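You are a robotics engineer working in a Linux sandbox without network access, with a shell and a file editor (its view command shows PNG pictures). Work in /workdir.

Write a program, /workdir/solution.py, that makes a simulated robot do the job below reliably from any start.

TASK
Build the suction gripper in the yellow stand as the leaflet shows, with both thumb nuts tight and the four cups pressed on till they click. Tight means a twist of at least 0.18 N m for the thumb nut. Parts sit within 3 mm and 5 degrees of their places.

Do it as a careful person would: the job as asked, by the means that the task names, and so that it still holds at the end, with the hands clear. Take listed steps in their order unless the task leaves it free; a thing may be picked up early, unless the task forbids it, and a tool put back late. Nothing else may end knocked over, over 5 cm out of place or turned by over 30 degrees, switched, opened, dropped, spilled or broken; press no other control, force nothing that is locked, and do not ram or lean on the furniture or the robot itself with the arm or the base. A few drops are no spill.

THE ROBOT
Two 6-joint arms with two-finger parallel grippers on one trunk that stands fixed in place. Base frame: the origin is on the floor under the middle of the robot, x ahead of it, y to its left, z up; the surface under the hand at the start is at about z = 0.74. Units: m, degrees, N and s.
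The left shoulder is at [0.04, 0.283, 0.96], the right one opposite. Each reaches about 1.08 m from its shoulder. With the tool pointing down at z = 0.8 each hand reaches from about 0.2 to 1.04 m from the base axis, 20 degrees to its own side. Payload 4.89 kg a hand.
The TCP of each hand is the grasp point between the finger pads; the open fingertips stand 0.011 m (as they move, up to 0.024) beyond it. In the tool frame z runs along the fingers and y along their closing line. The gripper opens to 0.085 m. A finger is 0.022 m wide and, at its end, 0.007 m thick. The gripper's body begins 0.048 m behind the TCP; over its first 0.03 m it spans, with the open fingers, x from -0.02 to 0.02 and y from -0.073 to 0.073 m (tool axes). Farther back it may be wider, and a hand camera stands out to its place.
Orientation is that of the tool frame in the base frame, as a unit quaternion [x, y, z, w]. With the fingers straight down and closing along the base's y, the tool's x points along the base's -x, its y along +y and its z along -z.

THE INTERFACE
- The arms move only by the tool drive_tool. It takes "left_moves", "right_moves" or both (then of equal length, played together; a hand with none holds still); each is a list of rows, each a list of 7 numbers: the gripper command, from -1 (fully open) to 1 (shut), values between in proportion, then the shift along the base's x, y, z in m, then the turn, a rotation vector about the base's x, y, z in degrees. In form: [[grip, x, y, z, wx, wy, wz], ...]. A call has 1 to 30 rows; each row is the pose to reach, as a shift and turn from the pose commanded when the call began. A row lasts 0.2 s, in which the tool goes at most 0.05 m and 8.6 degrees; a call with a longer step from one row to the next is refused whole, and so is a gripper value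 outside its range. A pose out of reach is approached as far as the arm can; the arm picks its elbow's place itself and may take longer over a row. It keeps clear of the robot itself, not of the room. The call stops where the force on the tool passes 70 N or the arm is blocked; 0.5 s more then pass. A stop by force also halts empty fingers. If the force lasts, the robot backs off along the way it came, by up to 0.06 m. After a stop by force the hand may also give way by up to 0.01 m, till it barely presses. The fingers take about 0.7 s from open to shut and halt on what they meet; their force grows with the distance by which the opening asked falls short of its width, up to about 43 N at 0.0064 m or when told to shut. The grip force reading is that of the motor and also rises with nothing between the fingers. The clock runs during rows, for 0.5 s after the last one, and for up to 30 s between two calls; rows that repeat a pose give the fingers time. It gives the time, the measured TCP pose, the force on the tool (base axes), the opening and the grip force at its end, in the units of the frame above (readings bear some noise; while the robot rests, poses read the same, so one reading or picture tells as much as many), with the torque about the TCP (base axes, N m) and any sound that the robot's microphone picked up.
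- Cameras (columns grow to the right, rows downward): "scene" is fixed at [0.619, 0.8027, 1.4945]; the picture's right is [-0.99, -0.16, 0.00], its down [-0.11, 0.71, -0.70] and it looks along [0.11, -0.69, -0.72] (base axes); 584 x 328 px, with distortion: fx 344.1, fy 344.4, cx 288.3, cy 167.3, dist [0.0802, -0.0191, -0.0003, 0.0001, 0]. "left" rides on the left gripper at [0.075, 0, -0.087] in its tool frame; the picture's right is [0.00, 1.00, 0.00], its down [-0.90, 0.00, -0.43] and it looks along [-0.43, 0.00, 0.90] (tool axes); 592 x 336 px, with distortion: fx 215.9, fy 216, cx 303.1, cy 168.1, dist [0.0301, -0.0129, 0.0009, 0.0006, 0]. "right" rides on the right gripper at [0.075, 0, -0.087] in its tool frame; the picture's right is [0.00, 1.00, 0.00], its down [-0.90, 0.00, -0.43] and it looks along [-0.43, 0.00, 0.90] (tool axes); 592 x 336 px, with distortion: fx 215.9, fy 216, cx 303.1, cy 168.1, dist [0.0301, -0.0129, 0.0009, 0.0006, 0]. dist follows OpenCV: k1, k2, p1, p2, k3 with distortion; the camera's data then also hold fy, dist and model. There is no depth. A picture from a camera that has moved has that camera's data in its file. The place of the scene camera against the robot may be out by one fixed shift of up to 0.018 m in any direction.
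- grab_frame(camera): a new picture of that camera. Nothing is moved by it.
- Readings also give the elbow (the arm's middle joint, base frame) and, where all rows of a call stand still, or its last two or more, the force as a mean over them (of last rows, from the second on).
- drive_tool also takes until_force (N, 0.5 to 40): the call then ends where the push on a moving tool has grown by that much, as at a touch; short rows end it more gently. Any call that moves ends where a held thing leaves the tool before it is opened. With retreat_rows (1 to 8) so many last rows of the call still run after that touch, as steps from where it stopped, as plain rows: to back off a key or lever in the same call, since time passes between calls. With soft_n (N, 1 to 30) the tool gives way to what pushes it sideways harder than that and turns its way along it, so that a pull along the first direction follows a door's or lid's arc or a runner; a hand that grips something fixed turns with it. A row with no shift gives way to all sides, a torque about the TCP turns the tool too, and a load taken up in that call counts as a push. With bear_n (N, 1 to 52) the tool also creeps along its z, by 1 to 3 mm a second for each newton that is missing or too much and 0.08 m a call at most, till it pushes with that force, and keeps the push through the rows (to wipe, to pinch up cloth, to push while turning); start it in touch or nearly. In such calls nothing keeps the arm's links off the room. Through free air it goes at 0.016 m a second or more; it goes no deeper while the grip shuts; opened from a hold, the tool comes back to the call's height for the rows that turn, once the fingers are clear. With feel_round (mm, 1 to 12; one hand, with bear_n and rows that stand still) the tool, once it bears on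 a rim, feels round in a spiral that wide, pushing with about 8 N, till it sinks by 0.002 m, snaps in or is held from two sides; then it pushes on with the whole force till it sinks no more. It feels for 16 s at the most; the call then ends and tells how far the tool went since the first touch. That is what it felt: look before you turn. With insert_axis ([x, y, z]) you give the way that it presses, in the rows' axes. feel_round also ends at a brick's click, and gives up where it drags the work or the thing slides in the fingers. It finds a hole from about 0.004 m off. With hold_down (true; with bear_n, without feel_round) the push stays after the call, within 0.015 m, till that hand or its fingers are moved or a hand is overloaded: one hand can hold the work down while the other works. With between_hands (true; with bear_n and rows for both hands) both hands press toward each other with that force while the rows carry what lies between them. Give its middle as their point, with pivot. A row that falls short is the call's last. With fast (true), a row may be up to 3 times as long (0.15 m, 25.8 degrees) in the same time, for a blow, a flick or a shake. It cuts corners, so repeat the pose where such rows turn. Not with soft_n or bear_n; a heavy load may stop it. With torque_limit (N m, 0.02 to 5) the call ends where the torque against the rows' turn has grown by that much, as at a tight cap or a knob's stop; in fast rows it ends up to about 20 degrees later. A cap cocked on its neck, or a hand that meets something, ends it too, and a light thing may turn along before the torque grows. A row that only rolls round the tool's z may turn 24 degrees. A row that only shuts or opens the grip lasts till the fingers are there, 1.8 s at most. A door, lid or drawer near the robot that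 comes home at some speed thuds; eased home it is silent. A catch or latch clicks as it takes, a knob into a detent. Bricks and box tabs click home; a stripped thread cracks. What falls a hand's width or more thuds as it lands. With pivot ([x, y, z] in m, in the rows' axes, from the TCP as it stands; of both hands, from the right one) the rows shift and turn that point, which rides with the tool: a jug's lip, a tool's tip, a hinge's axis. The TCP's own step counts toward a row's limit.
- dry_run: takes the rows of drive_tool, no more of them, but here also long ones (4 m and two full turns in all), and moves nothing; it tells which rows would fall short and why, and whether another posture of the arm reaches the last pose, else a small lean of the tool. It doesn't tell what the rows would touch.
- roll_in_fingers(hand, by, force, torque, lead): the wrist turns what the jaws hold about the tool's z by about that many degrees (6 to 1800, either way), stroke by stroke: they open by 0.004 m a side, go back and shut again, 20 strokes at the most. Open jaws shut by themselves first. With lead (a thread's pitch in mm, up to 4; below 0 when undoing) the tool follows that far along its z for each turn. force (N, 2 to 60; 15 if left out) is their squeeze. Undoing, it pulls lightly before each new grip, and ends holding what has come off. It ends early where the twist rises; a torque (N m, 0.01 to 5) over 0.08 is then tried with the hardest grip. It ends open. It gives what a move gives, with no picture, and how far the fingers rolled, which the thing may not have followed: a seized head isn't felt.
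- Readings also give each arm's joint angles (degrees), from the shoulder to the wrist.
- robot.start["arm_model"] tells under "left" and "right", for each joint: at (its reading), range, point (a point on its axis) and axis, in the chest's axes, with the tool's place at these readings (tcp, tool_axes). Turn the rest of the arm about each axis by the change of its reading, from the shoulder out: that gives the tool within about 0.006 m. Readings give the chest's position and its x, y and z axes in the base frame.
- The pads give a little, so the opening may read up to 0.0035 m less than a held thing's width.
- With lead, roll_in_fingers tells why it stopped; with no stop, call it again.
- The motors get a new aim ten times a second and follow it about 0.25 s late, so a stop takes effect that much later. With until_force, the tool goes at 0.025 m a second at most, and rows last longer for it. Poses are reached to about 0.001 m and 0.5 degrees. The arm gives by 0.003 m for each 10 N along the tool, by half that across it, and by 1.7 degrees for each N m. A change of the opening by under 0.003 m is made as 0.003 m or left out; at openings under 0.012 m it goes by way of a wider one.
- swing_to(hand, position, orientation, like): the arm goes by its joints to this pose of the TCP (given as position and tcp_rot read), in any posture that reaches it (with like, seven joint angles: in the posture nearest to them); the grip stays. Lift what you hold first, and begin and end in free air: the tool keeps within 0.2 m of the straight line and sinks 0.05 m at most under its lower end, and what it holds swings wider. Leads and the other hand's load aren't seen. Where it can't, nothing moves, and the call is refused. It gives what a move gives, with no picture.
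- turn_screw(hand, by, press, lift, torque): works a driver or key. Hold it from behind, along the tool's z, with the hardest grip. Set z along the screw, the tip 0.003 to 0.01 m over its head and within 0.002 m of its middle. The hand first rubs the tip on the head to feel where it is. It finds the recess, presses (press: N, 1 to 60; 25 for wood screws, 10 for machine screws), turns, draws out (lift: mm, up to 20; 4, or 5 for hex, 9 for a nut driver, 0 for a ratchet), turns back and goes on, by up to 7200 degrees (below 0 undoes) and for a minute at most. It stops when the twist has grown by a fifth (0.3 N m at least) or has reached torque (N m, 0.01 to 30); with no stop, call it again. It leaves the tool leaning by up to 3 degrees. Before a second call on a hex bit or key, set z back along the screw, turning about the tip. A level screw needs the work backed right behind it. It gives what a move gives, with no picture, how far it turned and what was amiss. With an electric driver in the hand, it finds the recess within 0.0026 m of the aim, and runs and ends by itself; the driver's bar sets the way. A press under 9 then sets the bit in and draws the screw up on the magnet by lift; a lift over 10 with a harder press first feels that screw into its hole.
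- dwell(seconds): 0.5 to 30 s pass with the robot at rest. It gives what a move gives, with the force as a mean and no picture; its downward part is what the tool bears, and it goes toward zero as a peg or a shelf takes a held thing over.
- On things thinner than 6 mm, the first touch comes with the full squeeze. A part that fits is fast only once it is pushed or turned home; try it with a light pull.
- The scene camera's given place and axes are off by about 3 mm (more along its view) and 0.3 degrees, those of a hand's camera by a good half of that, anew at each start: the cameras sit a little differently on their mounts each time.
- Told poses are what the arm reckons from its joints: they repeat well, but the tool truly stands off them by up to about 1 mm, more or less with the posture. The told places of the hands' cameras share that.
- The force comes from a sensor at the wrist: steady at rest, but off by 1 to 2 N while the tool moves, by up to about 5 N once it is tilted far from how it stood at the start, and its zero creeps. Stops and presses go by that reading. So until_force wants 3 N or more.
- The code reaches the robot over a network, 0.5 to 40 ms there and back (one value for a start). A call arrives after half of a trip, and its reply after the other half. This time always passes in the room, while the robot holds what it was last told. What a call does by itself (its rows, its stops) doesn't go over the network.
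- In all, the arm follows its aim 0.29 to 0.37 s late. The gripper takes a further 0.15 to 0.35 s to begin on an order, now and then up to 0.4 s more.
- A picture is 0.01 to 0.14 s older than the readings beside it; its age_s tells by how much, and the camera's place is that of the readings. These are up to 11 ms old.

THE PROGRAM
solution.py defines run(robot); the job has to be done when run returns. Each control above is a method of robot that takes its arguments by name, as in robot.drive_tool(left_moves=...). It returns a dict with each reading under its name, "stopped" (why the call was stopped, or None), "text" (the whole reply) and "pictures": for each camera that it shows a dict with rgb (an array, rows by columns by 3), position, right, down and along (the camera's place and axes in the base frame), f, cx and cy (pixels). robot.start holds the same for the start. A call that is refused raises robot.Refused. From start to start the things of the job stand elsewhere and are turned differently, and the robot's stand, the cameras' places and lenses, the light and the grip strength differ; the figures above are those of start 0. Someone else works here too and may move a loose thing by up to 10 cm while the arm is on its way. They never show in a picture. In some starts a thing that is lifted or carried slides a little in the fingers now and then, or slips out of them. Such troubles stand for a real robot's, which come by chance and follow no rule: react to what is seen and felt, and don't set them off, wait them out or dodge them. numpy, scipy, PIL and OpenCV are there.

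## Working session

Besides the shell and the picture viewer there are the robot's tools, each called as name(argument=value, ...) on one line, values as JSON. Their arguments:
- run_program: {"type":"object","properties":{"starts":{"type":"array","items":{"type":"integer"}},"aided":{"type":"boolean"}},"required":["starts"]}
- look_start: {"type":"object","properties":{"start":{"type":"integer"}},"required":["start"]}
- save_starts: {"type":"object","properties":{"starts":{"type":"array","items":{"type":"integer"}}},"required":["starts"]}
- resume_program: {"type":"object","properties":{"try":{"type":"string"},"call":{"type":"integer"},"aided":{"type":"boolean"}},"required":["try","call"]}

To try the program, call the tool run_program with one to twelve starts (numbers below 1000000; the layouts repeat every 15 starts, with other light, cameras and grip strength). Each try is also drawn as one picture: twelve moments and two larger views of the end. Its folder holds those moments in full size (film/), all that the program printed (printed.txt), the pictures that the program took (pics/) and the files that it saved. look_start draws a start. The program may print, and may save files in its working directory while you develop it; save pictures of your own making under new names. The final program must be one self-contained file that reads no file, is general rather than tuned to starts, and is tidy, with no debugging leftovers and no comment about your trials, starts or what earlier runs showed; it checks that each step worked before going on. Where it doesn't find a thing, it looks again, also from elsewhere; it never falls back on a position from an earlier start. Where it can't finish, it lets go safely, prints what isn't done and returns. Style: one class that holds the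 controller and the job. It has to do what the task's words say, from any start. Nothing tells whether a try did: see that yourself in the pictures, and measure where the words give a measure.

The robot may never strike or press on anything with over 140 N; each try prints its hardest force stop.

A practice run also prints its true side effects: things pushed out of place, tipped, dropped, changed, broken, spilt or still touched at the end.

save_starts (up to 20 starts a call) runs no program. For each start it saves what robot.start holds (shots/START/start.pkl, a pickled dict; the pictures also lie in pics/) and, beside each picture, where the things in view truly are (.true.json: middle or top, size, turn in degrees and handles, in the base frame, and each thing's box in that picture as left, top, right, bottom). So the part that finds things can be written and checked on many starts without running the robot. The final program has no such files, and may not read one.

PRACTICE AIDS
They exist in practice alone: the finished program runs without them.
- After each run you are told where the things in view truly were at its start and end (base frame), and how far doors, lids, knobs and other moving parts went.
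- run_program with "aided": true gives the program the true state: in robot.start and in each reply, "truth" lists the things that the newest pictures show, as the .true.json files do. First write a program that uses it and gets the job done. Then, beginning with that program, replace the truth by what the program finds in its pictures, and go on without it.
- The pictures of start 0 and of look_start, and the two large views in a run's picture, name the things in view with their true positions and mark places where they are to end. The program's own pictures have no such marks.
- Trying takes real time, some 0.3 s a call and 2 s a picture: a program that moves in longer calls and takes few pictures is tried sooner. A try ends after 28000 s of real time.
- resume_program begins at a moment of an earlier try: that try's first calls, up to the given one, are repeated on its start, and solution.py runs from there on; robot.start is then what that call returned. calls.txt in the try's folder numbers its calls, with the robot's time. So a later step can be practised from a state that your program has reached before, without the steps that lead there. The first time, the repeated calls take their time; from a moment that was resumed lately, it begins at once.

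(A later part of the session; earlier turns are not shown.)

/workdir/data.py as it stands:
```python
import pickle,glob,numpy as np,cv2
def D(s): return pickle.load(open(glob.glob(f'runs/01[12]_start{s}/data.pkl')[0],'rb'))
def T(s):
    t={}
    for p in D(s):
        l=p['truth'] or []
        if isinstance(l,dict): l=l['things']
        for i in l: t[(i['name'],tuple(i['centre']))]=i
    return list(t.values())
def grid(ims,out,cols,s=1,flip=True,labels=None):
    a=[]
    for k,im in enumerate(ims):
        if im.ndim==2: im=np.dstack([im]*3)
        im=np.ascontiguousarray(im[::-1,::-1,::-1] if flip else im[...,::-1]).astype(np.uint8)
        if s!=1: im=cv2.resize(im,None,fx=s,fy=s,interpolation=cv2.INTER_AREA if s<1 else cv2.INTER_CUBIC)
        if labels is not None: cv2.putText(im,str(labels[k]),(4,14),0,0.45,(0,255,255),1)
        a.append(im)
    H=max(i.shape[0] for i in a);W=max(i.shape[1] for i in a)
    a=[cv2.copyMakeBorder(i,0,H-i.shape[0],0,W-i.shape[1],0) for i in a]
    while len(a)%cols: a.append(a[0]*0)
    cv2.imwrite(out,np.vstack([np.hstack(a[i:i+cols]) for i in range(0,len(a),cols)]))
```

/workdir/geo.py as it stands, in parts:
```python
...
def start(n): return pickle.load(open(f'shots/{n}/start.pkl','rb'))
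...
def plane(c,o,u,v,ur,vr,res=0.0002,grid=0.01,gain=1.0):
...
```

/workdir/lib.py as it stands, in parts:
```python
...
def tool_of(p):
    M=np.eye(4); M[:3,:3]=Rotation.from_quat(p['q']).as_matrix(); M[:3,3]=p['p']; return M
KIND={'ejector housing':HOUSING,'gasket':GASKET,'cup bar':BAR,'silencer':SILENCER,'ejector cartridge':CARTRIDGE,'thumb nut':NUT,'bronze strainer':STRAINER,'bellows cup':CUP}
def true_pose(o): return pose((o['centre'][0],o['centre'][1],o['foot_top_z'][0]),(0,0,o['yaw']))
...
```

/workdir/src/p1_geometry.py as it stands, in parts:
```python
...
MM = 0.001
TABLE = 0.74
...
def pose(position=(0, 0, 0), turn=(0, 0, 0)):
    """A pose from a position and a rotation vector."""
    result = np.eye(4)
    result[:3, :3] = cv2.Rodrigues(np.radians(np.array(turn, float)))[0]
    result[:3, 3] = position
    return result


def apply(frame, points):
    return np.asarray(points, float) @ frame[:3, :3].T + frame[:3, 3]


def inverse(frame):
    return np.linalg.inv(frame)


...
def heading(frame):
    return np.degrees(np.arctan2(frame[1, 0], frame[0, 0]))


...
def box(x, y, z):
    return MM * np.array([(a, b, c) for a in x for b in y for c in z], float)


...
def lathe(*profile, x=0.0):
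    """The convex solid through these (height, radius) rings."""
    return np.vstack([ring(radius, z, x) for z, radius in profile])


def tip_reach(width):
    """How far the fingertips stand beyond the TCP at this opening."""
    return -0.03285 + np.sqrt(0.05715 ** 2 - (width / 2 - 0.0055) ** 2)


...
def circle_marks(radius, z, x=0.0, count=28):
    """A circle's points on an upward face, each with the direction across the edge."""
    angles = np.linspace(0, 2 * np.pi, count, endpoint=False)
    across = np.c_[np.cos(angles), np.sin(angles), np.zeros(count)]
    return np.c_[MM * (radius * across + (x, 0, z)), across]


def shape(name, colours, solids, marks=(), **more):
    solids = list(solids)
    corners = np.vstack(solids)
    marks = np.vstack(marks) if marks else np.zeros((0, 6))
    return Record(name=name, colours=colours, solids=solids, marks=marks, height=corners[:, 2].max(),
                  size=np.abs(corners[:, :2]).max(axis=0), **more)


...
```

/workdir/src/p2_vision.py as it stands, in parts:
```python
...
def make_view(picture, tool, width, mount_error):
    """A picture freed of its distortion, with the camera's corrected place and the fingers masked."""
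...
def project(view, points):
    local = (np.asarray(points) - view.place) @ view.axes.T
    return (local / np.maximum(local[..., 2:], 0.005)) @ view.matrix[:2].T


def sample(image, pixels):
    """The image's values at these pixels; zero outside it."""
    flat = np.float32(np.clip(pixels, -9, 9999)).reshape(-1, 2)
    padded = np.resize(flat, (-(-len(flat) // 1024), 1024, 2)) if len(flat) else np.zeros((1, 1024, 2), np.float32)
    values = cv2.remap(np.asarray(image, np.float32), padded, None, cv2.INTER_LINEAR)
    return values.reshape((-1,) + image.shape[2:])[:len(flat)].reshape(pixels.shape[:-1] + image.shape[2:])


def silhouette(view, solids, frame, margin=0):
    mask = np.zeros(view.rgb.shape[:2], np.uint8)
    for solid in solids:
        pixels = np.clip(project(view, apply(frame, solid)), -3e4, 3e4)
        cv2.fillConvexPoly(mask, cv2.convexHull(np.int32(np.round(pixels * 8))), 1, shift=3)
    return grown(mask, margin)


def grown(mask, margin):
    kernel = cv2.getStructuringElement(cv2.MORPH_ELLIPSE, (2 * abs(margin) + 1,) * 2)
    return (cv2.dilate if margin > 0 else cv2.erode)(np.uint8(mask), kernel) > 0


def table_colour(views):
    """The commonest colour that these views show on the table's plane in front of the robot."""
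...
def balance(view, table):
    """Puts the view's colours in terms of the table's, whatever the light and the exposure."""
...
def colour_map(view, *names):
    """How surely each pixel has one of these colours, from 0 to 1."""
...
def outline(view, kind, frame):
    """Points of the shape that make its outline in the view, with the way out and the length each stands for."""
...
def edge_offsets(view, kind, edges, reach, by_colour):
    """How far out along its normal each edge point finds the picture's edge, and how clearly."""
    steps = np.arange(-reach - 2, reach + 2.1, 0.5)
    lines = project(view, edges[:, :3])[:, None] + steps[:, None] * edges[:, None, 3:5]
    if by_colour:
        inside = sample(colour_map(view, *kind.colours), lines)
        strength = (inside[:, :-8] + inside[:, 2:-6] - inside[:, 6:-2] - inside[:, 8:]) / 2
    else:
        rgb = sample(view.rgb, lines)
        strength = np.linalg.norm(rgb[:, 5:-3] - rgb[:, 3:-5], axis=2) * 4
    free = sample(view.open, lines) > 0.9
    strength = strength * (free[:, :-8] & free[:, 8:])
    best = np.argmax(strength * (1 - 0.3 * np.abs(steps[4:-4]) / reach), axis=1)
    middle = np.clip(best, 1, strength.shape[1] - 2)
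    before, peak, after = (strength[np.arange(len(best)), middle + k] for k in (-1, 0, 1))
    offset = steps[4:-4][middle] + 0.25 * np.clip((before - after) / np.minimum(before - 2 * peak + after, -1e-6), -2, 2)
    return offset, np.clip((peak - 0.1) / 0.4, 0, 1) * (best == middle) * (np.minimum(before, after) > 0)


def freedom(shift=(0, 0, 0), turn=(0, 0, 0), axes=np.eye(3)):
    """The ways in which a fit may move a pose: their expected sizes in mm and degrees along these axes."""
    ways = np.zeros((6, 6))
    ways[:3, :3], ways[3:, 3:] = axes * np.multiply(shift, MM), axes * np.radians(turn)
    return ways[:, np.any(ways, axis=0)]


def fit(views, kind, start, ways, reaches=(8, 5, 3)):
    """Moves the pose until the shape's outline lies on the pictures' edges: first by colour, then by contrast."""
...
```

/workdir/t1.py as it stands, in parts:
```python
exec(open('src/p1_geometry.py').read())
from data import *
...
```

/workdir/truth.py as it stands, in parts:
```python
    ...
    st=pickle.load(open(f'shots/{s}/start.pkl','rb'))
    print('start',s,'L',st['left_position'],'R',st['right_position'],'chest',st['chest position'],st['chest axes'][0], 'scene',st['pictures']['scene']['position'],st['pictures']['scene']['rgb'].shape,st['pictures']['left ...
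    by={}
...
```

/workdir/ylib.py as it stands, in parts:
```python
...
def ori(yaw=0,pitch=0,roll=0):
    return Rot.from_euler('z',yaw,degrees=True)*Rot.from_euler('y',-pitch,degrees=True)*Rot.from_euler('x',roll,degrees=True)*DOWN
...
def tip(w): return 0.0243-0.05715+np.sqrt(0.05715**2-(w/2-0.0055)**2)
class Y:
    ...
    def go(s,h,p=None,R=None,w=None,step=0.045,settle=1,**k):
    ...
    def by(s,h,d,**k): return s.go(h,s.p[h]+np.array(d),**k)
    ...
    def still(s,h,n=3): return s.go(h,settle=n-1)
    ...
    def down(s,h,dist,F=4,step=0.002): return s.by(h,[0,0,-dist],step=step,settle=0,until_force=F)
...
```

View /workdir/pics/a.png

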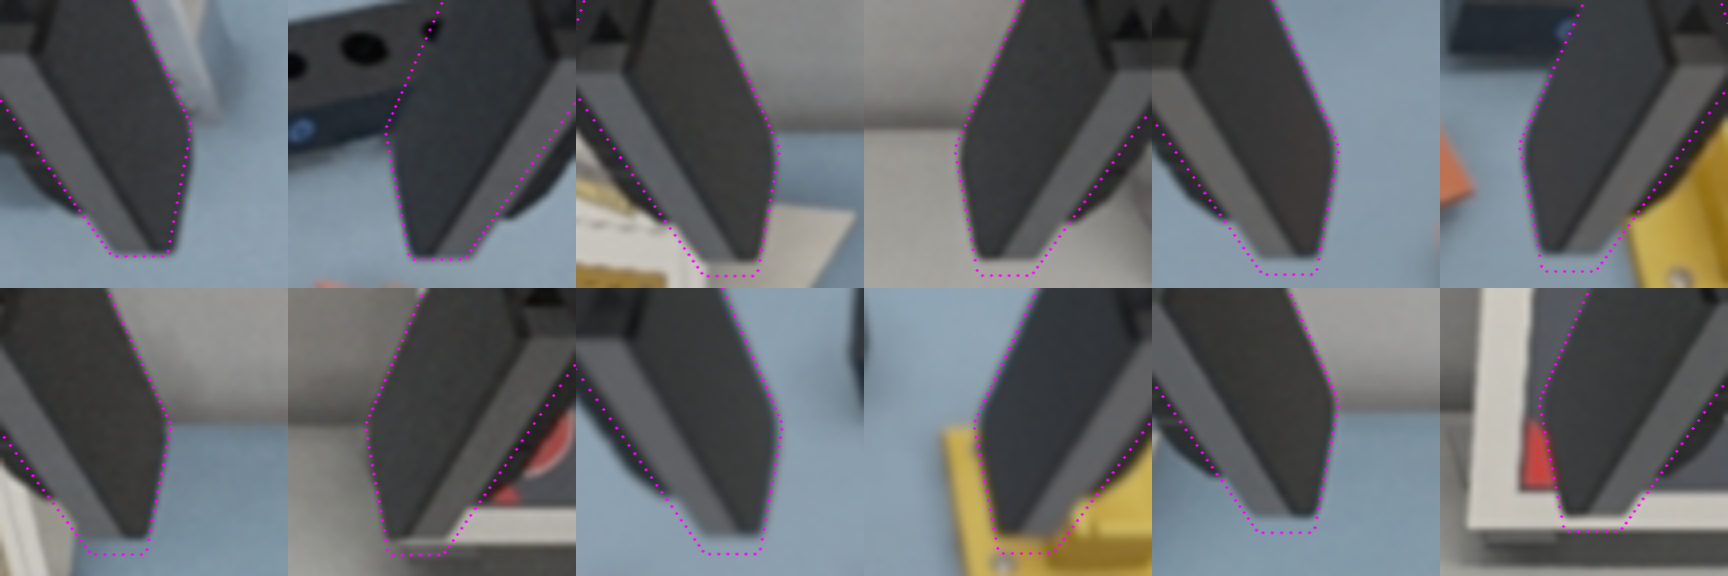

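```bash
cd /workdir; python3 - <<'EOF'
s=open('src/p1_geometry.py').read()
i=s.index('def shape(')
s=s[:i]+'''def shape(name, solids, marks=(), **more):
    """A thing as the cameras see it: (colour, convex solid) pairs and the rims of its holes."""
    colours, solids = zip(*solids)
    corners = np.vstack(solids)
    return Record(name=name, colours=colours, solids=solids, marks=np.vstack([np.zeros((0, 6)), *marks]),
                  height=corners[:, 2].max(), size=np.abs(corners[:, :2]).max(axis=0), **more)


STUDS, NIPPLES = (-68, 68), (-102, -34, 34, 102)
STAND = shape("stand", [("yellow", box((-125, 125), (-42, 42), (0, 8)))]
              + [("yellow", box(ends, (-29, 29), (8, 34))) for ends in ((-91, -55), (55, 91))],
              key=0, round=False)
BLOCK = shape("parts block", [("white", box((-87, 87), (-57, 57), (4, 18)))], key=0, round=False)
HOUSING = shape("housing", [("dark", box((-85, 85), (-23, 23), (10, 40)))]
                + [("white", lathe((40, 3), (74, 3), x=x)) for x in STUDS],
                [circle_marks(10.3, 40), circle_marks(8.3, 40, -34), circle_marks(8.3, 40, 34)],
                key=0, round=False)
GASKET = shape("gasket", [("red", box((-85, 85), (-23, 23), (0, 4)))], key=0, round=False)
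BAR = shape("cup bar", [("white", box((-122, 122), (-23, 23), [18]))]
            + [("yellow", lathe((19, 12), (22, 12), (33, 7.5), x=x)) for x in NIPPLES],
            [circle_marks(3.7, 18, x, 14) for x in STUDS], key=1, round=False)
SILENCER = shape("silencer", [("cream", lathe((0, 10), (39, 10)))], key=0, round=True)
CARTRIDGE = shape("cartridge", [("dull", lathe((0, 8), (24, 8))), ("green", lathe((24, 8), (39, 8)))],
                  key=1, round=True)
NUT = shape("thumb nut", [("dark", lathe((0, 7.8), (13, 7.8))), ("dark", lathe((13, 13), (27, 13)))],
            key=1, round=True)
STRAINER = shape("strainer", [("yellow", lathe((0, 3.8), (8, 3.8))), ("bronze", lathe((8, 6.5), (19, 6.5), (21, 5)))],
                 key=1, round=True)
CUP = shape("cup", [("blue", lathe((0, 13), (12, 13))), ("blue", lathe((12, 13), (16, 17.5), (21, 13))),
                    ("blue", lathe((21, 13), (25.5, 17.5), (31, 13))), ("blue", lathe((31, 13), (39.5, 20)))],
            key=2, round=True)
'''
open('src/p1_geometry.py','w').write(s)
s=open('src/p2_vision.py').read()
s=s.replace("colour_map(view, *kind.colours)","colour_map(view, *sorted(set(kind.colours)))")
s+='''

def likeness(views, kind, frame):
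    """How well the views bear out this pose, from 0 to 1: its colours inside, others outside, an edge between."""
    scores, weights = [], []
    for view in views:
        middle = apply(frame, (0, 0, kind.height / 2))
        if sample(view.frame, project(view, middle[None]))[0] < 0.5 and kind.round:
            continue
        whole = np.zeros_like(view.open)
        inside = np.zeros(whole.shape, np.float32)
        for colour, solid in sorted(zip(kind.colours, kind.solids),
                                    key=lambda pair: -np.linalg.norm(apply(frame, pair[1].mean(axis=0)) - view.place)):
            mask = silhouette(view, [solid], frame)
            inside[mask] = colour_map(view, colour)[mask]
            whole |= mask
        core, fringe = grown(whole, -1) & view.open, grown(whole, 4) & ~grown(whole, 1) & view.open
        if core.sum() < 12 or (whole & view.open).sum() < 0.5 * whole.sum():
            continue
        edges = outline(view, kind, frame)
        offset, clarity = edge_offsets(view, kind, edges, 2, False)
        shown = edges[:, 5] * (sample(view.open, project(view, edges[:, :3])) > 0.9)
        sharp = (np.sqrt(clarity) * np.exp(-(offset / 1.2) ** 2)) @ shown / (shown.sum() + 1e-9)
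        outside = colour_map(view, kind.colours[kind.key])[fringe].mean() if fringe.any() else 1.0
        scores.append(inside[core].mean() * (1 - outside) * sharp)
        weights.append(np.sqrt(core.sum()))
    return np.average(scores, weights=weights) if scores else 0.0


# ---------------------------------------------------------------- finding things

CELL = 2.5 * MM
WORK_AREA = ((0.56, 1.16), (-0.56, 0.80))


def grid_of(area):
    return np.stack(np.meshgrid(*[np.arange(*span, CELL) for span in area], indexing="ij"), axis=-1)


def evidence(views, colour, cells, z):
    """The share of the views that show this colour at each cell of a level plane."""
    points = np.dstack([cells, np.full(cells.shape[:2], z)])
    total, weight = 0.0, 1.0
    for view in views:
        pixels = project(view, points)
        trust = sample(view.open, pixels) / ((points - view.place) ** 2).sum(axis=2)
        total, weight = total + trust * sample(colour_map(view, colour), pixels), weight + trust
    return np.float32(total / weight)


def candidates(views, kind, area, base):
    """Upright poses on the level base at which the kind's telling colour lies in the right pattern, best first."""
    colour = kind.colours[kind.key]
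    solids = [s for s, c in zip(kind.solids, kind.colours) if c == colour] if kind is BAR else [kind.solids[kind.key]]
    heights = solids[0][:, 2]
    cells = grid_of(area)
    shown = evidence(views, colour, cells, base + (heights.mean() if kind.round or kind is BAR else heights.max()))
    half = int(np.linalg.norm(kind.size) / CELL) + 6
    yaws = [0] if kind.round else np.arange(0, 180, 4)
    fits = []
    for yaw in yaws:
        mask = np.zeros((2 * half + 1,) * 2, np.uint8)
        for solid in solids:
            corners = apply(pose(turn=(0, 0, yaw)), solid)[:, 1::-1] / CELL + half
            cv2.fillConvexPoly(mask, cv2.convexHull(np.int32(np.round(corners * 8))), 1, shift=3)
        core, fringe = grown(mask, -1), grown(mask, 5) & ~grown(mask, 1)
        fits.append(cv2.filter2D(shown, -1, np.float32(core / core.sum() - fringe / fringe.sum()), borderType=cv2.BORDER_CONSTANT))
    best, turned = np.max(fits, axis=0), np.argmax(fits, axis=0)
    peaks = np.argwhere((best >= cv2.dilate(best, np.ones((7, 7)))) & (best > 0.15))
    peaks = sorted(map(tuple, peaks), key=lambda peak: -best[peak])
    return [pose((*cells[peak], base), (0, 0, yaws[turned[peak]])) for peak in peaks]
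'''
open('src/p2_vision.py','w').write(s)
EOF
cat > t3.py <<'EOF'
from lib import *
import time,sys
def pads(w):
    y,z=w/MM/2,tip_reach(w)/MM
    return [('dark',np.vstack([box((-11,11),(s*y,s*(y+7.3)),(z-37.5,z-3.5)),box((-7.5,7.5),(s*y,s*(y+7.3)),[z])])) for s in(1,-1)]
def calib(P):
    V=[make_view(p,tool_of(p),p['w'],np.zeros(3)) for p in P]; t=table_colour(V); out=[]
    for v in V:
        balance(v,t); w=0.0852; k=shape('pads',pads(w)); y,z=w/2,tip_reach(w)
        keep=[box((-16,16),(sg*(y/MM-6),sg*(y/MM+0)),(-22,z/MM+5)) for sg in(1,-1)]+[box((6,16),(sg*(y/MM),sg*(y/MM+6)),(z/MM-1,z/MM+5)) for sg in(1,-1)]
        v.open=silhouette(v,keep,v.tool,3)
        out.append((inverse(v.tool)@fit([v],k,v.tool,freedom((3,3,3)),(6,4)))[:3,3])
    return t,-np.median(out,0)
def views(s,idx=range(8)):
    d=D(s); C={'left':calib(d[:4]),'right':calib(d[4:8])}; V=[]
    for i in idx:
        p=d[i]; v=make_view(p,tool_of(p),p['w'],C[p['hand']][1]); balance(v,C[p['hand']][0]); V.append(v)
    return V
if __name__=='__main__':
  for s in map(int,sys.argv[1:]):
    t0=time.time(); V=views(s); tt=T(s); print('start',s,'views %.1f'%(time.time()-t0))
    for k in (STAND,BLOCK,HOUSING,GASKET,BAR,SILENCER,CARTRIDGE,NUT,STRAINER,CUP):
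        t0=time.time(); tr=[true_pose(o) for o in tt if KIND.get(o['name']) is k]
        C=candidates(V,k,WORK_AREA,TABLE+(0.014 if k is GASKET else 0)); out=[]
        for c in C[:len(tr)+4 if k.round else 2]:
            f=fit(V,k,c,freedom((10,10,3),(0,0,0 if k.round else 5)),(6,4,3)); l=likeness(V,k,f)
            e=min([(f-g)[:3,3]*1000 for g in tr],key=np.linalg.norm) if tr else None
            out.append('%.2f'%l+(str(np.round(e,1)) if e is not None and np.linalg.norm(e)<15 else '(X %.3f %.3f %.3f %.1f)'%(*f[:3,3],heading(f))))
        print('  ',k.name,len(C),'%.1fs'%(time.time()-t0),*out)
EOF
python3 t3.py 1 10
```

```text
start 1 views 0.5
   stand 35 0.7s 0.53(X 0.851 0.059 0.738 90.3) 0.08(X 0.779 0.146 0.739 177.5)
   parts block 55 0.5s 0.57(X 0.864 -0.247 0.738 93.1) 0.17(X 0.637 -0.484 0.736 89.8)
   housing 76 0.7s 0.56[ 0.2  0.9 -1.8] 0.44(X 0.593 -0.106 0.743 90.0)
   gasket 9 0.5s 0.74[0.5 0.7 0.4] 0.03(X 0.746 0.366 0.754 158.9)
   cup bar 183 0.8s 0.79[-0.4 -0.4 -2.2] 0.38(X 0.666 0.167 0.741 90.9)
   silencer 13 0.3s 0.65[ 0.1 -0.5 -2.2] 0.05(X 1.063 -0.115 0.741 0.0) 0.07(X 0.669 0.069 0.738 0.0) 0.08(X 1.091 0.052 0.739 0.0) 0.06(X 0.671 -0.005 0.741 0.0)
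   cartridge 13 0.6s 0.62[ 1.  -2.4 -1.6] 0.36[ 1.  -0.7 -3. ] 0.25(X 0.658 0.709 0.739 0.0) 0.07(X 0.911 0.649 0.740 0.0) 0.14(X 0.892 0.664 0.740 0.0) 0.03(X 0.654 0.755 0.741 0.0)
   thumb nut 88 0.3s 0.54[ 0.6 -0.2 -1.9] 0.08(X 0.604 0.747 0.740 0.0) 0.06(X 0.853 0.782 0.737 0.0) 0.10(X 0.886 0.702 0.741 0.0) 0.06(X 0.604 0.556 0.740 0.0) 0.09(X 0.751 0.652 0.740 0.0)
   strainer 30 0.6s 0.45[ 0.6  0.9 -1.2] 0.40[ 1.  -1.  -2.4] 0.30[ 0.9 -0.6 -1.6] 0.20(X 1.068 -0.092 0.742 0.0) 0.16(X 1.093 0.032 0.741 0.0) 0.16(X 1.088 0.011 0.742 0.0) 0.26(X 0.911 0.710 0.740 0.0) 0.12(X 1.074 -0.069 0.741 0.0)
   cup 8 0.6s 0.74[-0.4 -0.6 -0.1] 0.78[ 0.1 -0.8  1.1] 0.89[ 0.3 -1.1 -1. ] 0.81[ 1.4 -0.8 -1.7] 0.07(X 1.085 -0.108 0.740 0.0) 0.01(X 0.872 0.358 0.740 0.0) 0.01(X 0.895 0.302 0.742 0.0) 0.06(X 1.093 -0.057 0.741 0.0)
start 10 views 0.4
   stand 17 0.6s 0.37(X 0.850 0.209 0.742 89.9) 0.04(X 0.776 0.283 0.744 5.5)
   parts block 451 0.6s 0.61(X 0.890 -0.065 0.739 90.1) 0.09(X 0.637 -0.334 0.732 89.8)
   housing 67 0.7s 0.34[-0.2 -0.3 -1.5] 0.42(X 0.594 -0.125 0.743 90.0)
   gasket 13 0.5s 0.73[-0.1 -0.6  0.9] 0.17(X 0.793 0.541 0.754 68.1)
   cup bar 72 0.7s 0.34(X 1.091 0.155 0.733 101.8) 0.72[-0.3  0.7 -1.3]
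   silencer 23 0.3s 0.49[-0.1 -0.5 -0.3] 0.06(X 0.714 0.233 0.736 0.0) 0.07(X 0.695 0.169 0.736 0.0) 0.08(X 1.119 0.008 0.741 0.0) 0.09(X 1.082 0.166 0.741 0.0)
   cartridge 4 0.5s 0.63[-0.9  0.   0.8] 0.57[-0.1 -0.6  0.6] 0.12(X 0.861 -0.536 0.742 0.0) 0.12(X 0.869 -0.549 0.745 0.0)
   thumb nut 57 0.3s 0.50[ 1.7  1.1 -2. ] 0.29[-0.8 -1.3  1.4] 0.05(X 0.896 0.790 0.740 0.0) 0.06(X 0.887 0.787 0.740 0.0) 0.08(X 0.605 0.752 0.740 0.0) 0.06(X 0.604 0.552 0.740 0.0)
   strainer 18 0.6s 0.43[0.1 0.9 0. ] 0.37[-0.3  0.8  0.1] 0.37[-1.   0.8  0.4] 0.29[-1.  -0.1  0.8] 0.40(X 0.695 0.802 0.741 0.0) 0.11(X 1.122 0.024 0.743 0.0) 0.09(X 1.080 0.265 0.742 0.0) 0.10(X 1.098 0.138 0.742 0.0)
   cup 10 0.5s 0.68[0.2 0.4 1. ] 0.79[-0.   0.3  0.8] 0.82[0.3 0.2 1.1] 0.76[-0.1  0.5  0.7] 0.08(X 1.006 -0.536 0.741 0.0) 0.01(X 0.922 0.494 0.741 0.0) 0.02(X 0.914 0.430 0.741 0.0) 0.07(X 1.143 0.026 0.740 0.0)
```

```bash
cd /workdir; cat > e9.py <<'EOF'
STANDS={}
def run(robot):
    y=Y(robot); data=[]; h='left'
    S=np.array(STANDS[round(robot.start['left_position'][0],2),round(robot.start['left_position'][1],2)])
    def snap(h,tag):
        r=robot.grab_frame(camera=h); p=dict(r['pictures'][h])
        p.update(hand=h,tag=tag,p=y.last[h+'_position'],q=y.last[h+'_tcp_rot'],w=y.last[h+'_gripper_width'],cp=y.p[h].copy(),cq=y.R[h].as_quat(),joints=y.last[h+'_joint angles'])
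        data.append(p)
    y.go('right',[0.6,-0.4,1.05])
    for z,yaws in ((0.90,(0,60,120)),(0.835,(120,60,0,-60,-120)),(0.90,(-120,-60))):
        for yaw in yaws:
            y.go(h,[S[0]-0.02,S[1],z],ori(yaw),w=0.085,settle=3); snap(h,'spin')
    y.go(h,[S[0]-0.02,S[1],0.86],ori(0,30),settle=3); snap(h,'tilt')
    y.go(h,[S[0]-0.02,S[1],0.86],ori(-90,30),settle=3); snap(h,'tilt')
    for w,R in ((0.085,ori(-90)),(0.03,ori(-90))):
        y.go(h,[S[0]-0.02,S[1],0.835],R,w=w,settle=3); snap(h,'w')
    for w in (0.013,0.03,0.06):
      for k in range(1):
        y.go(h,[S[0],S[1],0.748+tip(w)+0.006],ori(-90),w=w,settle=4)
        y.down(h,0.012,F=3,step=0.001); y.still(h,3); l=y.last
        print('touch',w,l[h+'_position'],l[h+'_ft_force'],l[h+'_gripper_width'],'plate z %.4f'%(l[h+'_position'][2]-tip(w)))
        data.append(dict(tag='touch',w=l[h+'_gripper_width'],p=l[h+'_position'],F=l[h+'_ft_force'])); snap(h,'touched'); y.by(h,[0,0,0.01])
    pickle.dump(data,open('data.pkl','wb'))
EOF
cat > t4.py <<'EOF'
from t3 import *
import geo
S={}
for s in range(1,16):
    V=views(s); c=candidates(V,STAND,WORK_AREA,TABLE)[0]; f=fit(V,STAND,c,freedom((10,10,3),(0,0,5)),(6,4,3))
    print(s,np.round(f[:3,3],4),round(heading(f),2))
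    if s<15:
        st=geo.start(s); S[round(st['left_position'][0],2),round(st['left_position'][1],2)]=[round(f[0,3],4),round(f[1,3],4)]
open('solution.py','w').write(open('ylib.py').read()+open('e9.py').read().replace('STANDS={}','STANDS='+repr({k:[float(a) for a in v] for k,v in S.items()})))
print(len(S))
EOF
python3 t4.py
```

```text
1 [0.8511 0.0594 0.7381] 90.31
2 [0.8514 0.0098 0.7404] 90.04
3 [0.8513 0.0095 0.7403] 89.73
4 [0.849  0.0589 0.7395] 90.17
5 [0.8517 0.0103 0.7397] 89.68
6 [0.8507 0.0084 0.7397] 89.65
7 [0.8486 0.1598 0.7407] 90.19
8 [0.8498 0.0091 0.7401] 89.82
9 [0.8502 0.0099 0.7399] 89.71
10 [0.8499 0.2086 0.7422] 89.9
11 [0.8514 0.01   0.7401] 89.82
12 [0.8507 0.0097 0.7408] 89.77
13 [0.8492 0.109  0.7423] 90.13
14 [0.851  0.1097 0.7416] 90.05
15 [0.851  0.1062 0.7437] 89.76
14
```

```bash
cd /workdir; python3 - <<'EOF'
import geo
Y={0:.11,2:.01,4:.06,5:.01,9:.01,10:.21,11:.01,13:.11}
S={}
for s,yy in Y.items():
    st=geo.start(s); S[round(st['left_position'][0],2),round(st['left_position'][1],2)]=[0.85,yy]
print(S)
open('solution.py','w').write(open('ylib.py').read()+open('e9.py').read().replace('STANDS={}','STANDS='+repr(S)))
EOF
```

```text
{(0.52, 0.22): [0.85, 0.11], (0.69, 0.22): [0.85, 0.01], (0.65, 0.22): [0.85, 0.06], (0.53, 0.2): [0.85, 0.01], (0.54, 0.13): [0.85, 0.01], (0.68, 0.37): [0.85, 0.21], (0.68, 0.34): [0.85, 0.01], (0.69, 0.34): [0.85, 0.11]}
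```

run_program(starts=[0,2,4,5,9,10,11,13], aided=true)

```text
start 0: the program ran to its end; ended at 59 s after 44 calls; force stops 0; side effects: none; picture: runs/013_start0/film.png
truly, at the start (base frame, m): ejector housing middle [0.906, 0.318, 0.777], turned 86.0 degrees; ejector cartridge middle [0.963, 0.034, 0.759], turned 144.0 degrees; ejector cartridge middle [0.721, -0.079, 0.759], turned 118.0 degrees; silencer middle [0.987, -0.103, 0.759], turned -165.0 degrees; gasket middle [0.783, 0.418, 0.756], turned -96.0 degrees; cup bar middle [0.717, 0.091, 0.756], turned 89.0 degrees; bronze strainer middle [0.789, -0.291, 0.75], turned 144.0 degrees; bronze strainer middle [0.939, 0.159, 0.75], turned 27.0 degrees; bronze strainer middle [0.679, -0.147, 0.75], turned 10.0 degrees; bronze strainer middle [0.867, -0.044, 0.75], turned 15.0 degrees; thumb nut middle [0.904, 0.486, 0.753], turned -138.0 degrees; thumb nut middle [1.008, 0.217, 0.753], turned 132.0 degrees; bellows cup middle [0.638, 0.125, 0.76], turned 144.0 degrees; bellows cup middle [0.656, -0.066, 0.76], turned -85.0 degrees; bellows cup middle [0.787, -0.083, 0.76], turned 50.0 degrees; bellows cup middle [0.764, -0.188, 0.76], turned -42.0 degrees
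truly, at the end (base frame, m): ejector housing middle [0.906, 0.318, 0.777], turned 86.0 degrees; ejector cartridge middle [0.963, 0.034, 0.759], turned 144.0 degrees; ejector cartridge middle [0.721, -0.079, 0.759], turned 118.0 degrees; silencer middle [0.987, -0.103, 0.759], turned -165.0 degrees; gasket middle [0.783, 0.418, 0.756], turned -96.0 degrees; cup bar middle [0.717, 0.091, 0.756], turned 89.0 degrees; bronze strainer middle [0.789, -0.291, 0.75], turned 144.0 degrees; bronze strainer middle [0.939, 0.159, 0.75], turned 27.0 degrees; bronze strainer middle [0.679, -0.147, 0.75], turned 10.0 degrees; bronze strainer middle [0.867, -0.044, 0.75], turned 15.0 degrees; thumb nut middle [0.904, 0.486, 0.753], turned -138.0 degrees; thumb nut middle [1.008, 0.217, 0.753], turned 132.0 degrees; bellows cup middle [0.638, 0.125, 0.76], turned 144.0 degrees; bellows cup middle [0.656, -0.066, 0.76], turned -85.0 degrees; bellows cup middle [0.787, -0.083, 0.76], turned 50.0 degrees; bellows cup middle [0.764, -0.188, 0.76], turned -42.0 degrees
   stopped: stopped in row 10 (left hand): the force on the tool changed by as much as was asked; the 
touch 0.013 [0.8498, 0.1103, 0.7722] [0.0, 0.1, 0.2] 0.0129 plate z 0.7479
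   stopped: stopped in row 10 (left hand): the force on the tool changed by as much as was asked; the 
touch 0.03 [0.8498, 0.1105, 0.7713] [0.4, 0.0, 0.6] 0.0297 plate z 0.7478
   stopped: stopped in row 10 (left hand): the force on the tool changed by as much as was asked; the 
touch 0.06 [0.8503, 0.1103, 0.7669] [0.0, 0.2, 1.1] 0.06 plate z 0.7481

start 2: the program ran to its end; ended at 58 s after 44 calls; force stops 0; side effects: none; picture: runs/013_start2/film.png
truly, at the start (base frame, m): ejector housing middle [0.948, 0.313, 0.777], turned -74.0 degrees; ejector cartridge middle [0.692, -0.26, 0.759], turned -122.0 degrees; ejector cartridge middle [0.797, -0.244, 0.759], turned 44.0 degrees; silencer middle [1.013, -0.002, 0.759], turned -12.0 degrees; gasket middle [0.808, 0.263, 0.756], turned -99.0 degrees; cup bar middle [0.713, 0.042, 0.756], turned -90.0 degrees; bronze strainer middle [0.944, 0.033, 0.75], turned -40.0 degrees; bronze strainer middle [1.042, -0.291, 0.75], turned -93.0 degrees; bronze strainer middle [0.765, -0.079, 0.75], turned -51.0 degrees; bronze strainer middle [0.915, -0.148, 0.75], turned -104.0 degrees; thumb nut middle [0.669, 0.272, 0.753], turned 6.0 degrees; thumb nut middle [0.724, 0.201, 0.753], turned 23.0 degrees; bellows cup middle [0.78, -0.39, 0.76], turned 55.0 degrees; bellows cup middle [0.775, 0.0, 0.76], turned 87.0 degrees; bellows cup middle [0.641, 0.055, 0.76], turned -176.0 degrees; bellows cup middle [0.786, -0.185, 0.76], turned 84.0 degrees
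truly, at the end (base frame, m): ejector housing middle [0.948, 0.313, 0.777], turned -74.0 degrees; ejector cartridge middle [0.692, -0.26, 0.759], turned -122.0 degrees; ejector cartridge middle [0.797, -0.244, 0.759], turned 44.0 degrees; silencer middle [1.013, -0.002, 0.759], turned -12.0 degrees; gasket middle [0.808, 0.263, 0.756], turned -99.0 degrees; cup bar middle [0.713, 0.042, 0.756], turned -90.0 degrees; bronze strainer middle [0.944, 0.033, 0.75], turned -40.0 degrees; bronze strainer middle [1.042, -0.291, 0.75], turned -93.0 degrees; bronze strainer middle [0.765, -0.079, 0.75], turned -51.0 degrees; bronze strainer middle [0.915, -0.148, 0.75], turned -104.0 degrees; thumb nut middle [0.724, 0.201, 0.753], turned 23.0 degrees; bellows cup middle [0.78, -0.39, 0.76], turned 55.0 degrees; bellows cup middle [0.775, 0.0, 0.76], turned 87.0 degrees; bellows cup middle [0.641, 0.055, 0.76], turned -176.0 degrees; bellows cup middle [0.786, -0.185, 0.76], turned 84.0 degrees; gasket rest middle [0.808, 0.263, 0.747], turned -99.0 degrees
   stopped: stopped in row 10 (left hand): the force on the tool changed by as much as was asked; the 
touch 0.013 [0.8504, 0.0101, 0.7717] [0.6, -0.4, 1.0] 0.0131 plate z 0.7474
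   stopped: stopped in row 10 (left hand): the force on the tool changed by as much as was asked; the 
touch 0.03 [0.8502, 0.0102, 0.7712] [0.4, 0.3, 0.3] 0.0301 plate z 0.7477
   stopped: stopped in row 10 (left hand): the force on the tool changed by as much as was asked; the 
touch 0.06 [0.8499, 0.0102, 0.7666] [0.5, -0.3, 0.5] 0.0602 plate z 0.7478

start 4: the program ran to its end; ended at 59 s after 44 calls; force stops 0; side effects: none; picture: runs/013_start4/film.png
truly, at the start (base frame, m): ejector housing middle [0.961, 0.437, 0.777], turned 41.0 degrees; ejector cartridge middle [0.959, 0.08, 0.759], turned 87.0 degrees; ejector cartridge middle [0.787, -0.281, 0.759], turned -19.0 degrees; silencer middle [0.652, -0.07, 0.759], turned -143.0 degrees; gasket middle [0.815, 0.325, 0.756], turned -90.0 degrees; cup bar middle [0.739, 0.114, 0.756], turned -83.0 degrees; bronze strainer middle [0.722, -0.319, 0.75], turned -126.0 degrees; bronze strainer middle [0.688, -0.262, 0.75], turned 158.0 degrees; bronze strainer middle [0.724, -0.182, 0.75], turned -100.0 degrees; bronze strainer middle [0.826, -0.352, 0.75], turned -160.0 degrees; thumb nut middle [0.938, 0.2, 0.753], turned 59.0 degrees; thumb nut middle [0.689, 0.34, 0.753], turned 132.0 degrees; bellows cup middle [0.912, 0.097, 0.76], turned -94.0 degrees; bellows cup middle [0.861, -0.09, 0.76], turned -15.0 degrees; bellows cup middle [0.67, -0.182, 0.76], turned 40.0 degrees; bellows cup middle [0.791, -0.128, 0.76], turned 16.0 degrees
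truly, at the end (base frame, m): ejector housing middle [0.961, 0.437, 0.777], turned 41.0 degrees; ejector cartridge middle [0.959, 0.08, 0.759], turned 87.0 degrees; ejector cartridge middle [0.787, -0.281, 0.759], turned -19.0 degrees; silencer middle [0.652, -0.07, 0.759], turned -143.0 degrees; gasket middle [0.815, 0.325, 0.756], turned -90.0 degrees; cup bar middle [0.739, 0.114, 0.756], turned -83.0 degrees; bronze strainer middle [0.722, -0.319, 0.75], turned -126.0 degrees; bronze strainer middle [0.688, -0.262, 0.75], turned 158.0 degrees; bronze strainer middle [0.724, -0.182, 0.75], turned -100.0 degrees; bronze strainer middle [0.826, -0.352, 0.75], turned -160.0 degrees; thumb nut middle [0.938, 0.2, 0.753], turned 59.0 degrees; thumb nut middle [0.689, 0.34, 0.753], turned 132.0 degrees; bellows cup middle [0.912, 0.097, 0.76], turned -94.0 degrees; bellows cup middle [0.861, -0.09, 0.76], turned -15.0 degrees; bellows cup middle [0.67, -0.182, 0.76], turned 40.0 degrees; bellows cup middle [0.791, -0.128, 0.76], turned 16.0 degrees
   stopped: stopped in row 10 (left hand): the force on the tool changed by as much as was asked; the 
touch 0.013 [0.8505, 0.0601, 0.7726] [0.2, 0.0, 0.6] 0.0133 plate z 0.7483
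   stopped: stopped in row 10 (left hand): the force on the tool changed by as much as was asked; the 
touch 0.03 [0.8503, 0.0605, 0.7717] [0.4, 0.3, 0.6] 0.0304 plate z 0.7482
   stopped: stopped in row 10 (left hand): the force on the tool changed by as much as was asked; the 
touch 0.06 [0.8506, 0.0604, 0.7668] [0.1, -0.1, 0.6] 0.0604 plate z 0.7480

start 5: the program ran to its end; ended at 58 s after 44 calls; force stops 0; side effects: none; picture: runs/013_start5/film.png
truly, at the start (base frame, m): ejector housing middle [0.957, 0.294, 0.777], turned 13.0 degrees; ejector cartridge middle [0.788, -0.274, 0.759], turned -158.0 degrees; ejector cartridge middle [0.696, -0.39, 0.759], turned -18.0 degrees; silencer middle [0.981, -0.344, 0.759], turned 0.0 degrees; gasket middle [0.794, 0.246, 0.756], turned -74.0 degrees; cup bar middle [0.699, 0.042, 0.756], turned -88.0 degrees; bronze strainer middle [0.763, 0.112, 0.75], turned 129.0 degrees; bronze strainer middle [0.831, -0.146, 0.75], turned -25.0 degrees; bronze strainer middle [0.869, -0.389, 0.75], turned -130.0 degrees; bronze strainer middle [0.753, -0.116, 0.75], turned 77.0 degrees; thumb nut middle [0.658, 0.264, 0.753], turned 106.0 degrees; thumb nut middle [0.905, 0.113, 0.753], turned 142.0 degrees; bellows cup middle [0.663, -0.247, 0.76], turned 136.0 degrees; bellows cup middle [0.951, -0.118, 0.76], turned -80.0 degrees; bellows cup middle [0.977, -0.047, 0.76], turned -140.0 degrees; bellows cup middle [0.738, -0.301, 0.76], turned 109.0 degrees
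truly, at the end (base frame, m): ejector housing middle [0.957, 0.294, 0.777], turned 13.0 degrees; ejector cartridge middle [0.788, -0.274, 0.759], turned -158.0 degrees; ejector cartridge middle [0.696, -0.39, 0.759], turned -18.0 degrees; silencer middle [0.981, -0.344, 0.759], turned 0.0 degrees; gasket middle [0.794, 0.246, 0.756], turned -74.0 degrees; cup bar middle [0.699, 0.042, 0.756], turned -88.0 degrees; bronze strainer middle [0.763, 0.112, 0.75], turned 129.0 degrees; bronze strainer middle [0.831, -0.146, 0.75], turned -25.0 degrees; bronze strainer middle [0.869, -0.389, 0.75], turned -130.0 degrees; bronze strainer middle [0.753, -0.116, 0.75], turned 77.0 degrees; thumb nut middle [0.658, 0.264, 0.753], turned 106.0 degrees; thumb nut middle [0.905, 0.113, 0.753], turned 142.0 degrees; bellows cup middle [0.663, -0.247, 0.76], turned 136.0 degrees; bellows cup middle [0.951, -0.118, 0.76], turned -80.0 degrees; bellows cup middle [0.977, -0.047, 0.76], turned -140.0 degrees; bellows cup middle [0.738, -0.301, 0.76], turned 109.0 degrees
   stopped: stopped in row 11 (left hand): the force on the tool changed by as much as was asked; the 
touch 0.013 [0.8496, 0.01, 0.7719] [0.4, -0.5, 0.2] 0.0127 plate z 0.7476
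   stopped: stopped in row 9 (left hand): the force on the tool changed by as much as was asked; the c
touch 0.03 [0.8497, 0.0099, 0.7711] [0.4, -0.2, 0.5] 0.0295 plate z 0.7476
   stopped: stopped in row 10 (left hand): the force on the tool changed by as much as was asked; the 
touch 0.06 [0.8496, 0.0098, 0.7666] [0.0, -0.2, 1.0] 0.0595 plate z 0.7478

start 9: the program ran to its end; ended at 60 s after 44 calls; force stops 0; side effects: none; picture: runs/013_start9/film.png
truly, at the start (base frame, m): ejector housing middle [0.998, 0.337, 0.777], turned -166.0 degrees; ejector cartridge middle [0.97, -0.099, 0.759], turned -154.0 degrees; ejector cartridge middle [0.731, -0.133, 0.759], turned -20.0 degrees; silencer middle [0.786, -0.303, 0.759], turned -110.0 degrees; gasket middle [0.844, 0.297, 0.756], turned -78.0 degrees; cup bar middle [0.668, 0.021, 0.756], turned -94.0 degrees; bronze strainer middle [0.774, 0.013, 0.75], turned -146.0 degrees; bronze strainer middle [0.873, -0.394, 0.75], turned 131.0 degrees; bronze strainer middle [0.993, -0.32, 0.75], turned -87.0 degrees; bronze strainer middle [0.783, -0.151, 0.75], turned 151.0 degrees; thumb nut middle [0.687, 0.244, 0.753], turned -171.0 degrees; thumb nut middle [0.681, 0.197, 0.753], turned -6.0 degrees; bellows cup middle [0.914, -0.127, 0.76], turned 29.0 degrees; bellows cup middle [0.73, -0.224, 0.76], turned -10.0 degrees; bellows cup middle [0.947, -0.023, 0.76], turned 77.0 degrees; bellows cup middle [0.707, -0.294, 0.76], turned 23.0 degrees
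truly, at the end (base frame, m): ejector housing middle [0.998, 0.337, 0.777], turned -166.0 degrees; ejector cartridge middle [0.731, -0.133, 0.759], turned -20.0 degrees; silencer middle [0.786, -0.303, 0.759], turned -110.0 degrees; gasket middle [0.844, 0.297, 0.756], turned -78.0 degrees; cup bar middle [0.668, 0.021, 0.756], turned -94.0 degrees; bronze strainer middle [0.774, 0.013, 0.75], turned -146.0 degrees; bronze strainer middle [0.873, -0.394, 0.75], turned 131.0 degrees; bronze strainer middle [0.993, -0.32, 0.75], turned -87.0 degrees; bronze strainer middle [0.783, -0.151, 0.75], turned 151.0 degrees; thumb nut middle [0.687, 0.244, 0.753], turned -171.0 degrees; thumb nut middle [0.681, 0.197, 0.753], turned -6.0 degrees; bellows cup middle [0.73, -0.224, 0.76], turned -10.0 degrees; bellows cup middle [0.947, -0.023, 0.76], turned 77.0 degrees; bellows cup middle [0.707, -0.294, 0.76], turned 23.0 degrees; white parts block middle [0.89, -0.265, 0.749], turned -90.0 degrees; gasket rest middle [0.844, 0.297, 0.747], turned -78.0 degrees
   stopped: stopped in row 10 (left hand): the force on the tool changed by as much as was asked; the 
touch 0.013 [0.8498, 0.0103, 0.7723] [0.6, 0.5, 0.8] 0.0128 plate z 0.7480
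   stopped: stopped in row 11 (left hand): the force on the tool changed by as much as was asked; the 
touch 0.03 [0.8496, 0.01, 0.7716] [0.3, 0.4, 0.5] 0.0296 plate z 0.7481
   stopped: stopped in row 10 (left hand): the force on the tool changed by as much as was asked; the 
touch 0.06 [0.8495, 0.0102, 0.7669] [-0.2, 0.5, 1.1] 0.0609 plate z 0.7481

start 10: the program ran to its end; ended at 58 s after 44 calls; force stops 0; side effects: none; picture: runs/013_start10/film.png
truly, at the start (base frame, m): ejector housing middle [0.927, 0.457, 0.777], turned -87.0 degrees; ejector cartridge middle [0.737, -0.083, 0.759], turned 76.0 degrees; ejector cartridge middle [0.968, 0.234, 0.759], turned -142.0 degrees; silencer middle [0.965, 0.12, 0.759], turned 116.0 degrees; gasket middle [0.758, 0.454, 0.756], turned -112.0 degrees; cup bar middle [0.707, 0.204, 0.756], turned 74.0 degrees; bronze strainer middle [0.769, -0.188, 0.75], turned 11.0 degrees; bronze strainer middle [0.754, -0.156, 0.75], turned 97.0 degrees; bronze strainer middle [0.978, 0.069, 0.75], turned -93.0 degrees; bronze strainer middle [0.666, -0.12, 0.75], turned 127.0 degrees; thumb nut middle [1.056, 0.495, 0.753], turned 139.0 degrees; thumb nut middle [0.783, 0.631, 0.753], turned 77.0 degrees; bellows cup middle [0.665, 0.004, 0.76], turned 99.0 degrees; bellows cup middle [0.663, -0.067, 0.76], turned -52.0 degrees; bellows cup middle [0.758, 0.008, 0.76], turned 136.0 degrees; bellows cup middle [0.791, -0.073, 0.76], turned -75.0 degrees
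truly, at the end (base frame, m): ejector cartridge middle [0.737, -0.083, 0.759], turned 76.0 degrees; ejector cartridge middle [0.968, 0.234, 0.759], turned -142.0 degrees; silencer middle [0.965, 0.12, 0.759], turned 116.0 degrees; gasket middle [0.758, 0.454, 0.756], turned -112.0 degrees; cup bar middle [0.707, 0.204, 0.756], turned 74.0 degrees; bronze strainer middle [0.769, -0.188, 0.75], turned 11.0 degrees; bronze strainer middle [0.754, -0.156, 0.75], turned 97.0 degrees; bronze strainer middle [0.978, 0.069, 0.75], turned -93.0 degrees; bronze strainer middle [0.666, -0.12, 0.75], turned 127.0 degrees; thumb nut middle [1.056, 0.495, 0.753], turned 139.0 degrees; bellows cup middle [0.665, 0.004, 0.76], turned 99.0 degrees; bellows cup middle [0.663, -0.067, 0.76], turned -52.0 degrees; bellows cup middle [0.758, 0.008, 0.76], turned 136.0 degrees; bellows cup middle [0.791, -0.073, 0.76], turned -75.0 degrees; gasket rest middle [0.758, 0.454, 0.747], turned -112.0 degrees; white parts block middle [0.89, -0.065, 0.749], turned -90.0 degrees
   stopped: stopped in row 9 (left hand): the force on the tool changed by as much as was asked; the c
touch 0.013 [0.8498, 0.2102, 0.7722] [0.3, 0.0, 0.5] 0.0133 plate z 0.7479
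   stopped: stopped in row 10 (left hand): the force on the tool changed by as much as was asked; the 
touch 0.03 [0.8498, 0.21, 0.7713] [-0.2, -0.4, 0.4] 0.03 plate z 0.7478
   stopped: stopped in row 10 (left hand): the force on the tool changed by as much as was asked; the 
touch 0.06 [0.8499, 0.2101, 0.7668] [0.0, -0.3, 0.8] 0.0605 plate z 0.7480

start 11: the program ran to its end; ended at 59 s after 44 calls; force stops 0; side effects: none; picture: runs/013_start11/film.png
truly, at the start (base frame, m): ejector housing middle [0.97, 0.363, 0.777], turned 38.0 degrees; ejector cartridge middle [0.734, -0.283, 0.759], turned -171.0 degrees; ejector cartridge middle [0.976, -0.181, 0.759], turned -162.0 degrees; silencer middle [1.05, -0.286, 0.759], turned -51.0 degrees; gasket middle [0.822, 0.278, 0.756], turned -103.0 degrees; cup bar middle [0.723, 0.023, 0.756], turned -92.0 degrees; bronze strainer middle [0.662, -0.014, 0.75], turned 54.0 degrees; bronze strainer middle [0.73, -0.225, 0.75], turned 56.0 degrees; bronze strainer middle [0.869, -0.139, 0.75], turned -81.0 degrees; bronze strainer middle [0.655, -0.125, 0.75], turned -80.0 degrees; thumb nut middle [0.9, 0.127, 0.753], turned -140.0 degrees; thumb nut middle [0.701, 0.237, 0.753], turned -43.0 degrees; bellows cup middle [0.637, 0.14, 0.76], turned -103.0 degrees; bellows cup middle [0.805, -0.14, 0.76], turned -143.0 degrees; bellows cup middle [0.666, -0.291, 0.76], turned -148.0 degrees; bellows cup middle [0.956, -0.109, 0.76], turned -49.0 degrees
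truly, at the end (base frame, m): ejector housing middle [0.97, 0.363, 0.777], turned 38.0 degrees; ejector cartridge middle [0.734, -0.283, 0.759], turned -171.0 degrees; ejector cartridge middle [0.976, -0.181, 0.759], turned -162.0 degrees; silencer middle [1.05, -0.286, 0.759], turned -51.0 degrees; gasket middle [0.822, 0.278, 0.756], turned -103.0 degrees; cup bar middle [0.723, 0.023, 0.756], turned -92.0 degrees; bronze strainer middle [0.662, -0.014, 0.75], turned 54.0 degrees; bronze strainer middle [0.73, -0.225, 0.75], turned 56.0 degrees; bronze strainer middle [0.869, -0.139, 0.75], turned -81.0 degrees; bronze strainer middle [0.655, -0.125, 0.75], turned -80.0 degrees; thumb nut middle [0.701, 0.237, 0.753], turned -43.0 degrees; bellows cup middle [0.637, 0.14, 0.76], turned -103.0 degrees; bellows cup middle [0.805, -0.14, 0.76], turned -143.0 degrees; bellows cup middle [0.666, -0.291, 0.76], turned -148.0 degrees; bellows cup middle [0.956, -0.109, 0.76], turned -49.0 degrees; leaflet middle [1.123, 0.035, 0.873], turned -95.0 degrees
   stopped: stopped in row 10 (left hand): the force on the tool changed by as much as was asked; the 
touch 0.013 [0.8499, 0.0101, 0.7721] [0.2, 0.5, 0.4] 0.0133 plate z 0.7478
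   stopped: stopped in row 10 (left hand): the force on the tool changed by as much as was asked; the 
touch 0.03 [0.85, 0.0099, 0.7713] [0.2, 0.2, 0.5] 0.0299 plate z 0.7478
   stopped: stopped in row 10 (left hand): the force on the tool changed by as much as was asked; the 
touch 0.06 [0.85, 0.01, 0.7667] [0.3, 0.4, 0.8] 0.0598 plate z 0.7479

start 13: the program ran to its end; ended at 58 s after 44 calls; force stops 0; side effects: none; picture: runs/013_start13/film.png
truly, at the start (base frame, m): ejector housing middle [0.701, 0.261, 0.777], turned 97.0 degrees; ejector cartridge middle [1.002, -0.273, 0.759], turned 1.0 degrees; ejector cartridge middle [0.948, -0.286, 0.759], turned 62.0 degrees; silencer middle [0.73, 0.066, 0.759], turned 125.0 degrees; gasket middle [0.845, 0.346, 0.756], turned -78.0 degrees; cup bar middle [0.961, 0.07, 0.756], turned -101.0 degrees; bronze strainer middle [0.747, -0.005, 0.75], turned 153.0 degrees; bronze strainer middle [0.799, -0.059, 0.75], turned 123.0 degrees; bronze strainer middle [0.813, -0.268, 0.75], turned 7.0 degrees; bronze strainer middle [0.861, -0.293, 0.75], turned 110.0 degrees; thumb nut middle [0.717, 0.387, 0.753], turned -86.0 degrees; thumb nut middle [0.854, 0.486, 0.753], turned 123.0 degrees; bellows cup middle [0.671, 0.115, 0.76], turned -132.0 degrees; bellows cup middle [0.664, -0.071, 0.76], turned 90.0 degrees; bellows cup middle [0.734, -0.063, 0.76], turned 64.0 degrees; bellows cup middle [0.994, -0.21, 0.76], turned -79.0 degrees
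truly, at the end (base frame, m): ejector housing middle [0.701, 0.261, 0.777], turned 97.0 degrees; ejector cartridge middle [1.002, -0.273, 0.759], turned 1.0 degrees; ejector cartridge middle [0.948, -0.286, 0.759], turned 62.0 degrees; silencer middle [0.73, 0.066, 0.759], turned 125.0 degrees; gasket middle [0.845, 0.346, 0.756], turned -78.0 degrees; cup bar middle [0.961, 0.07, 0.756], turned -101.0 degrees; bronze strainer middle [0.747, -0.005, 0.75], turned 153.0 degrees; bronze strainer middle [0.799, -0.059, 0.75], turned 123.0 degrees; bronze strainer middle [0.813, -0.268, 0.75], turned 7.0 degrees; bronze strainer middle [0.861, -0.293, 0.75], turned 110.0 degrees; thumb nut middle [0.717, 0.387, 0.753], turned -86.0 degrees; thumb nut middle [0.854, 0.486, 0.753], turned 123.0 degrees; bellows cup middle [0.671, 0.115, 0.76], turned -132.0 degrees; bellows cup middle [0.664, -0.071, 0.76], turned 90.0 degrees; bellows cup middle [0.734, -0.063, 0.76], turned 64.0 degrees; bellows cup middle [0.994, -0.21, 0.76], turned -79.0 degrees
   stopped: stopped in row 10 (left hand): the force on the tool changed by as much as was asked; the 
touch 0.013 [0.8503, 0.1103, 0.772] [0.3, -0.1, 0.4] 0.0132 plate z 0.7477
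   stopped: stopped in row 10 (left hand): the force on the tool changed by as much as was asked; the 
touch 0.03 [0.8504, 0.11, 0.7712] [0.1, -0.4, 0.9] 0.03 plate z 0.7477
   stopped: stopped in row 10 (left hand): the force on the tool changed by as much as was asked; the 
touch 0.06 [0.8505, 0.1103, 0.7668] [-0.1, -0.1, 0.8] 0.06 plate z 0.7480
```

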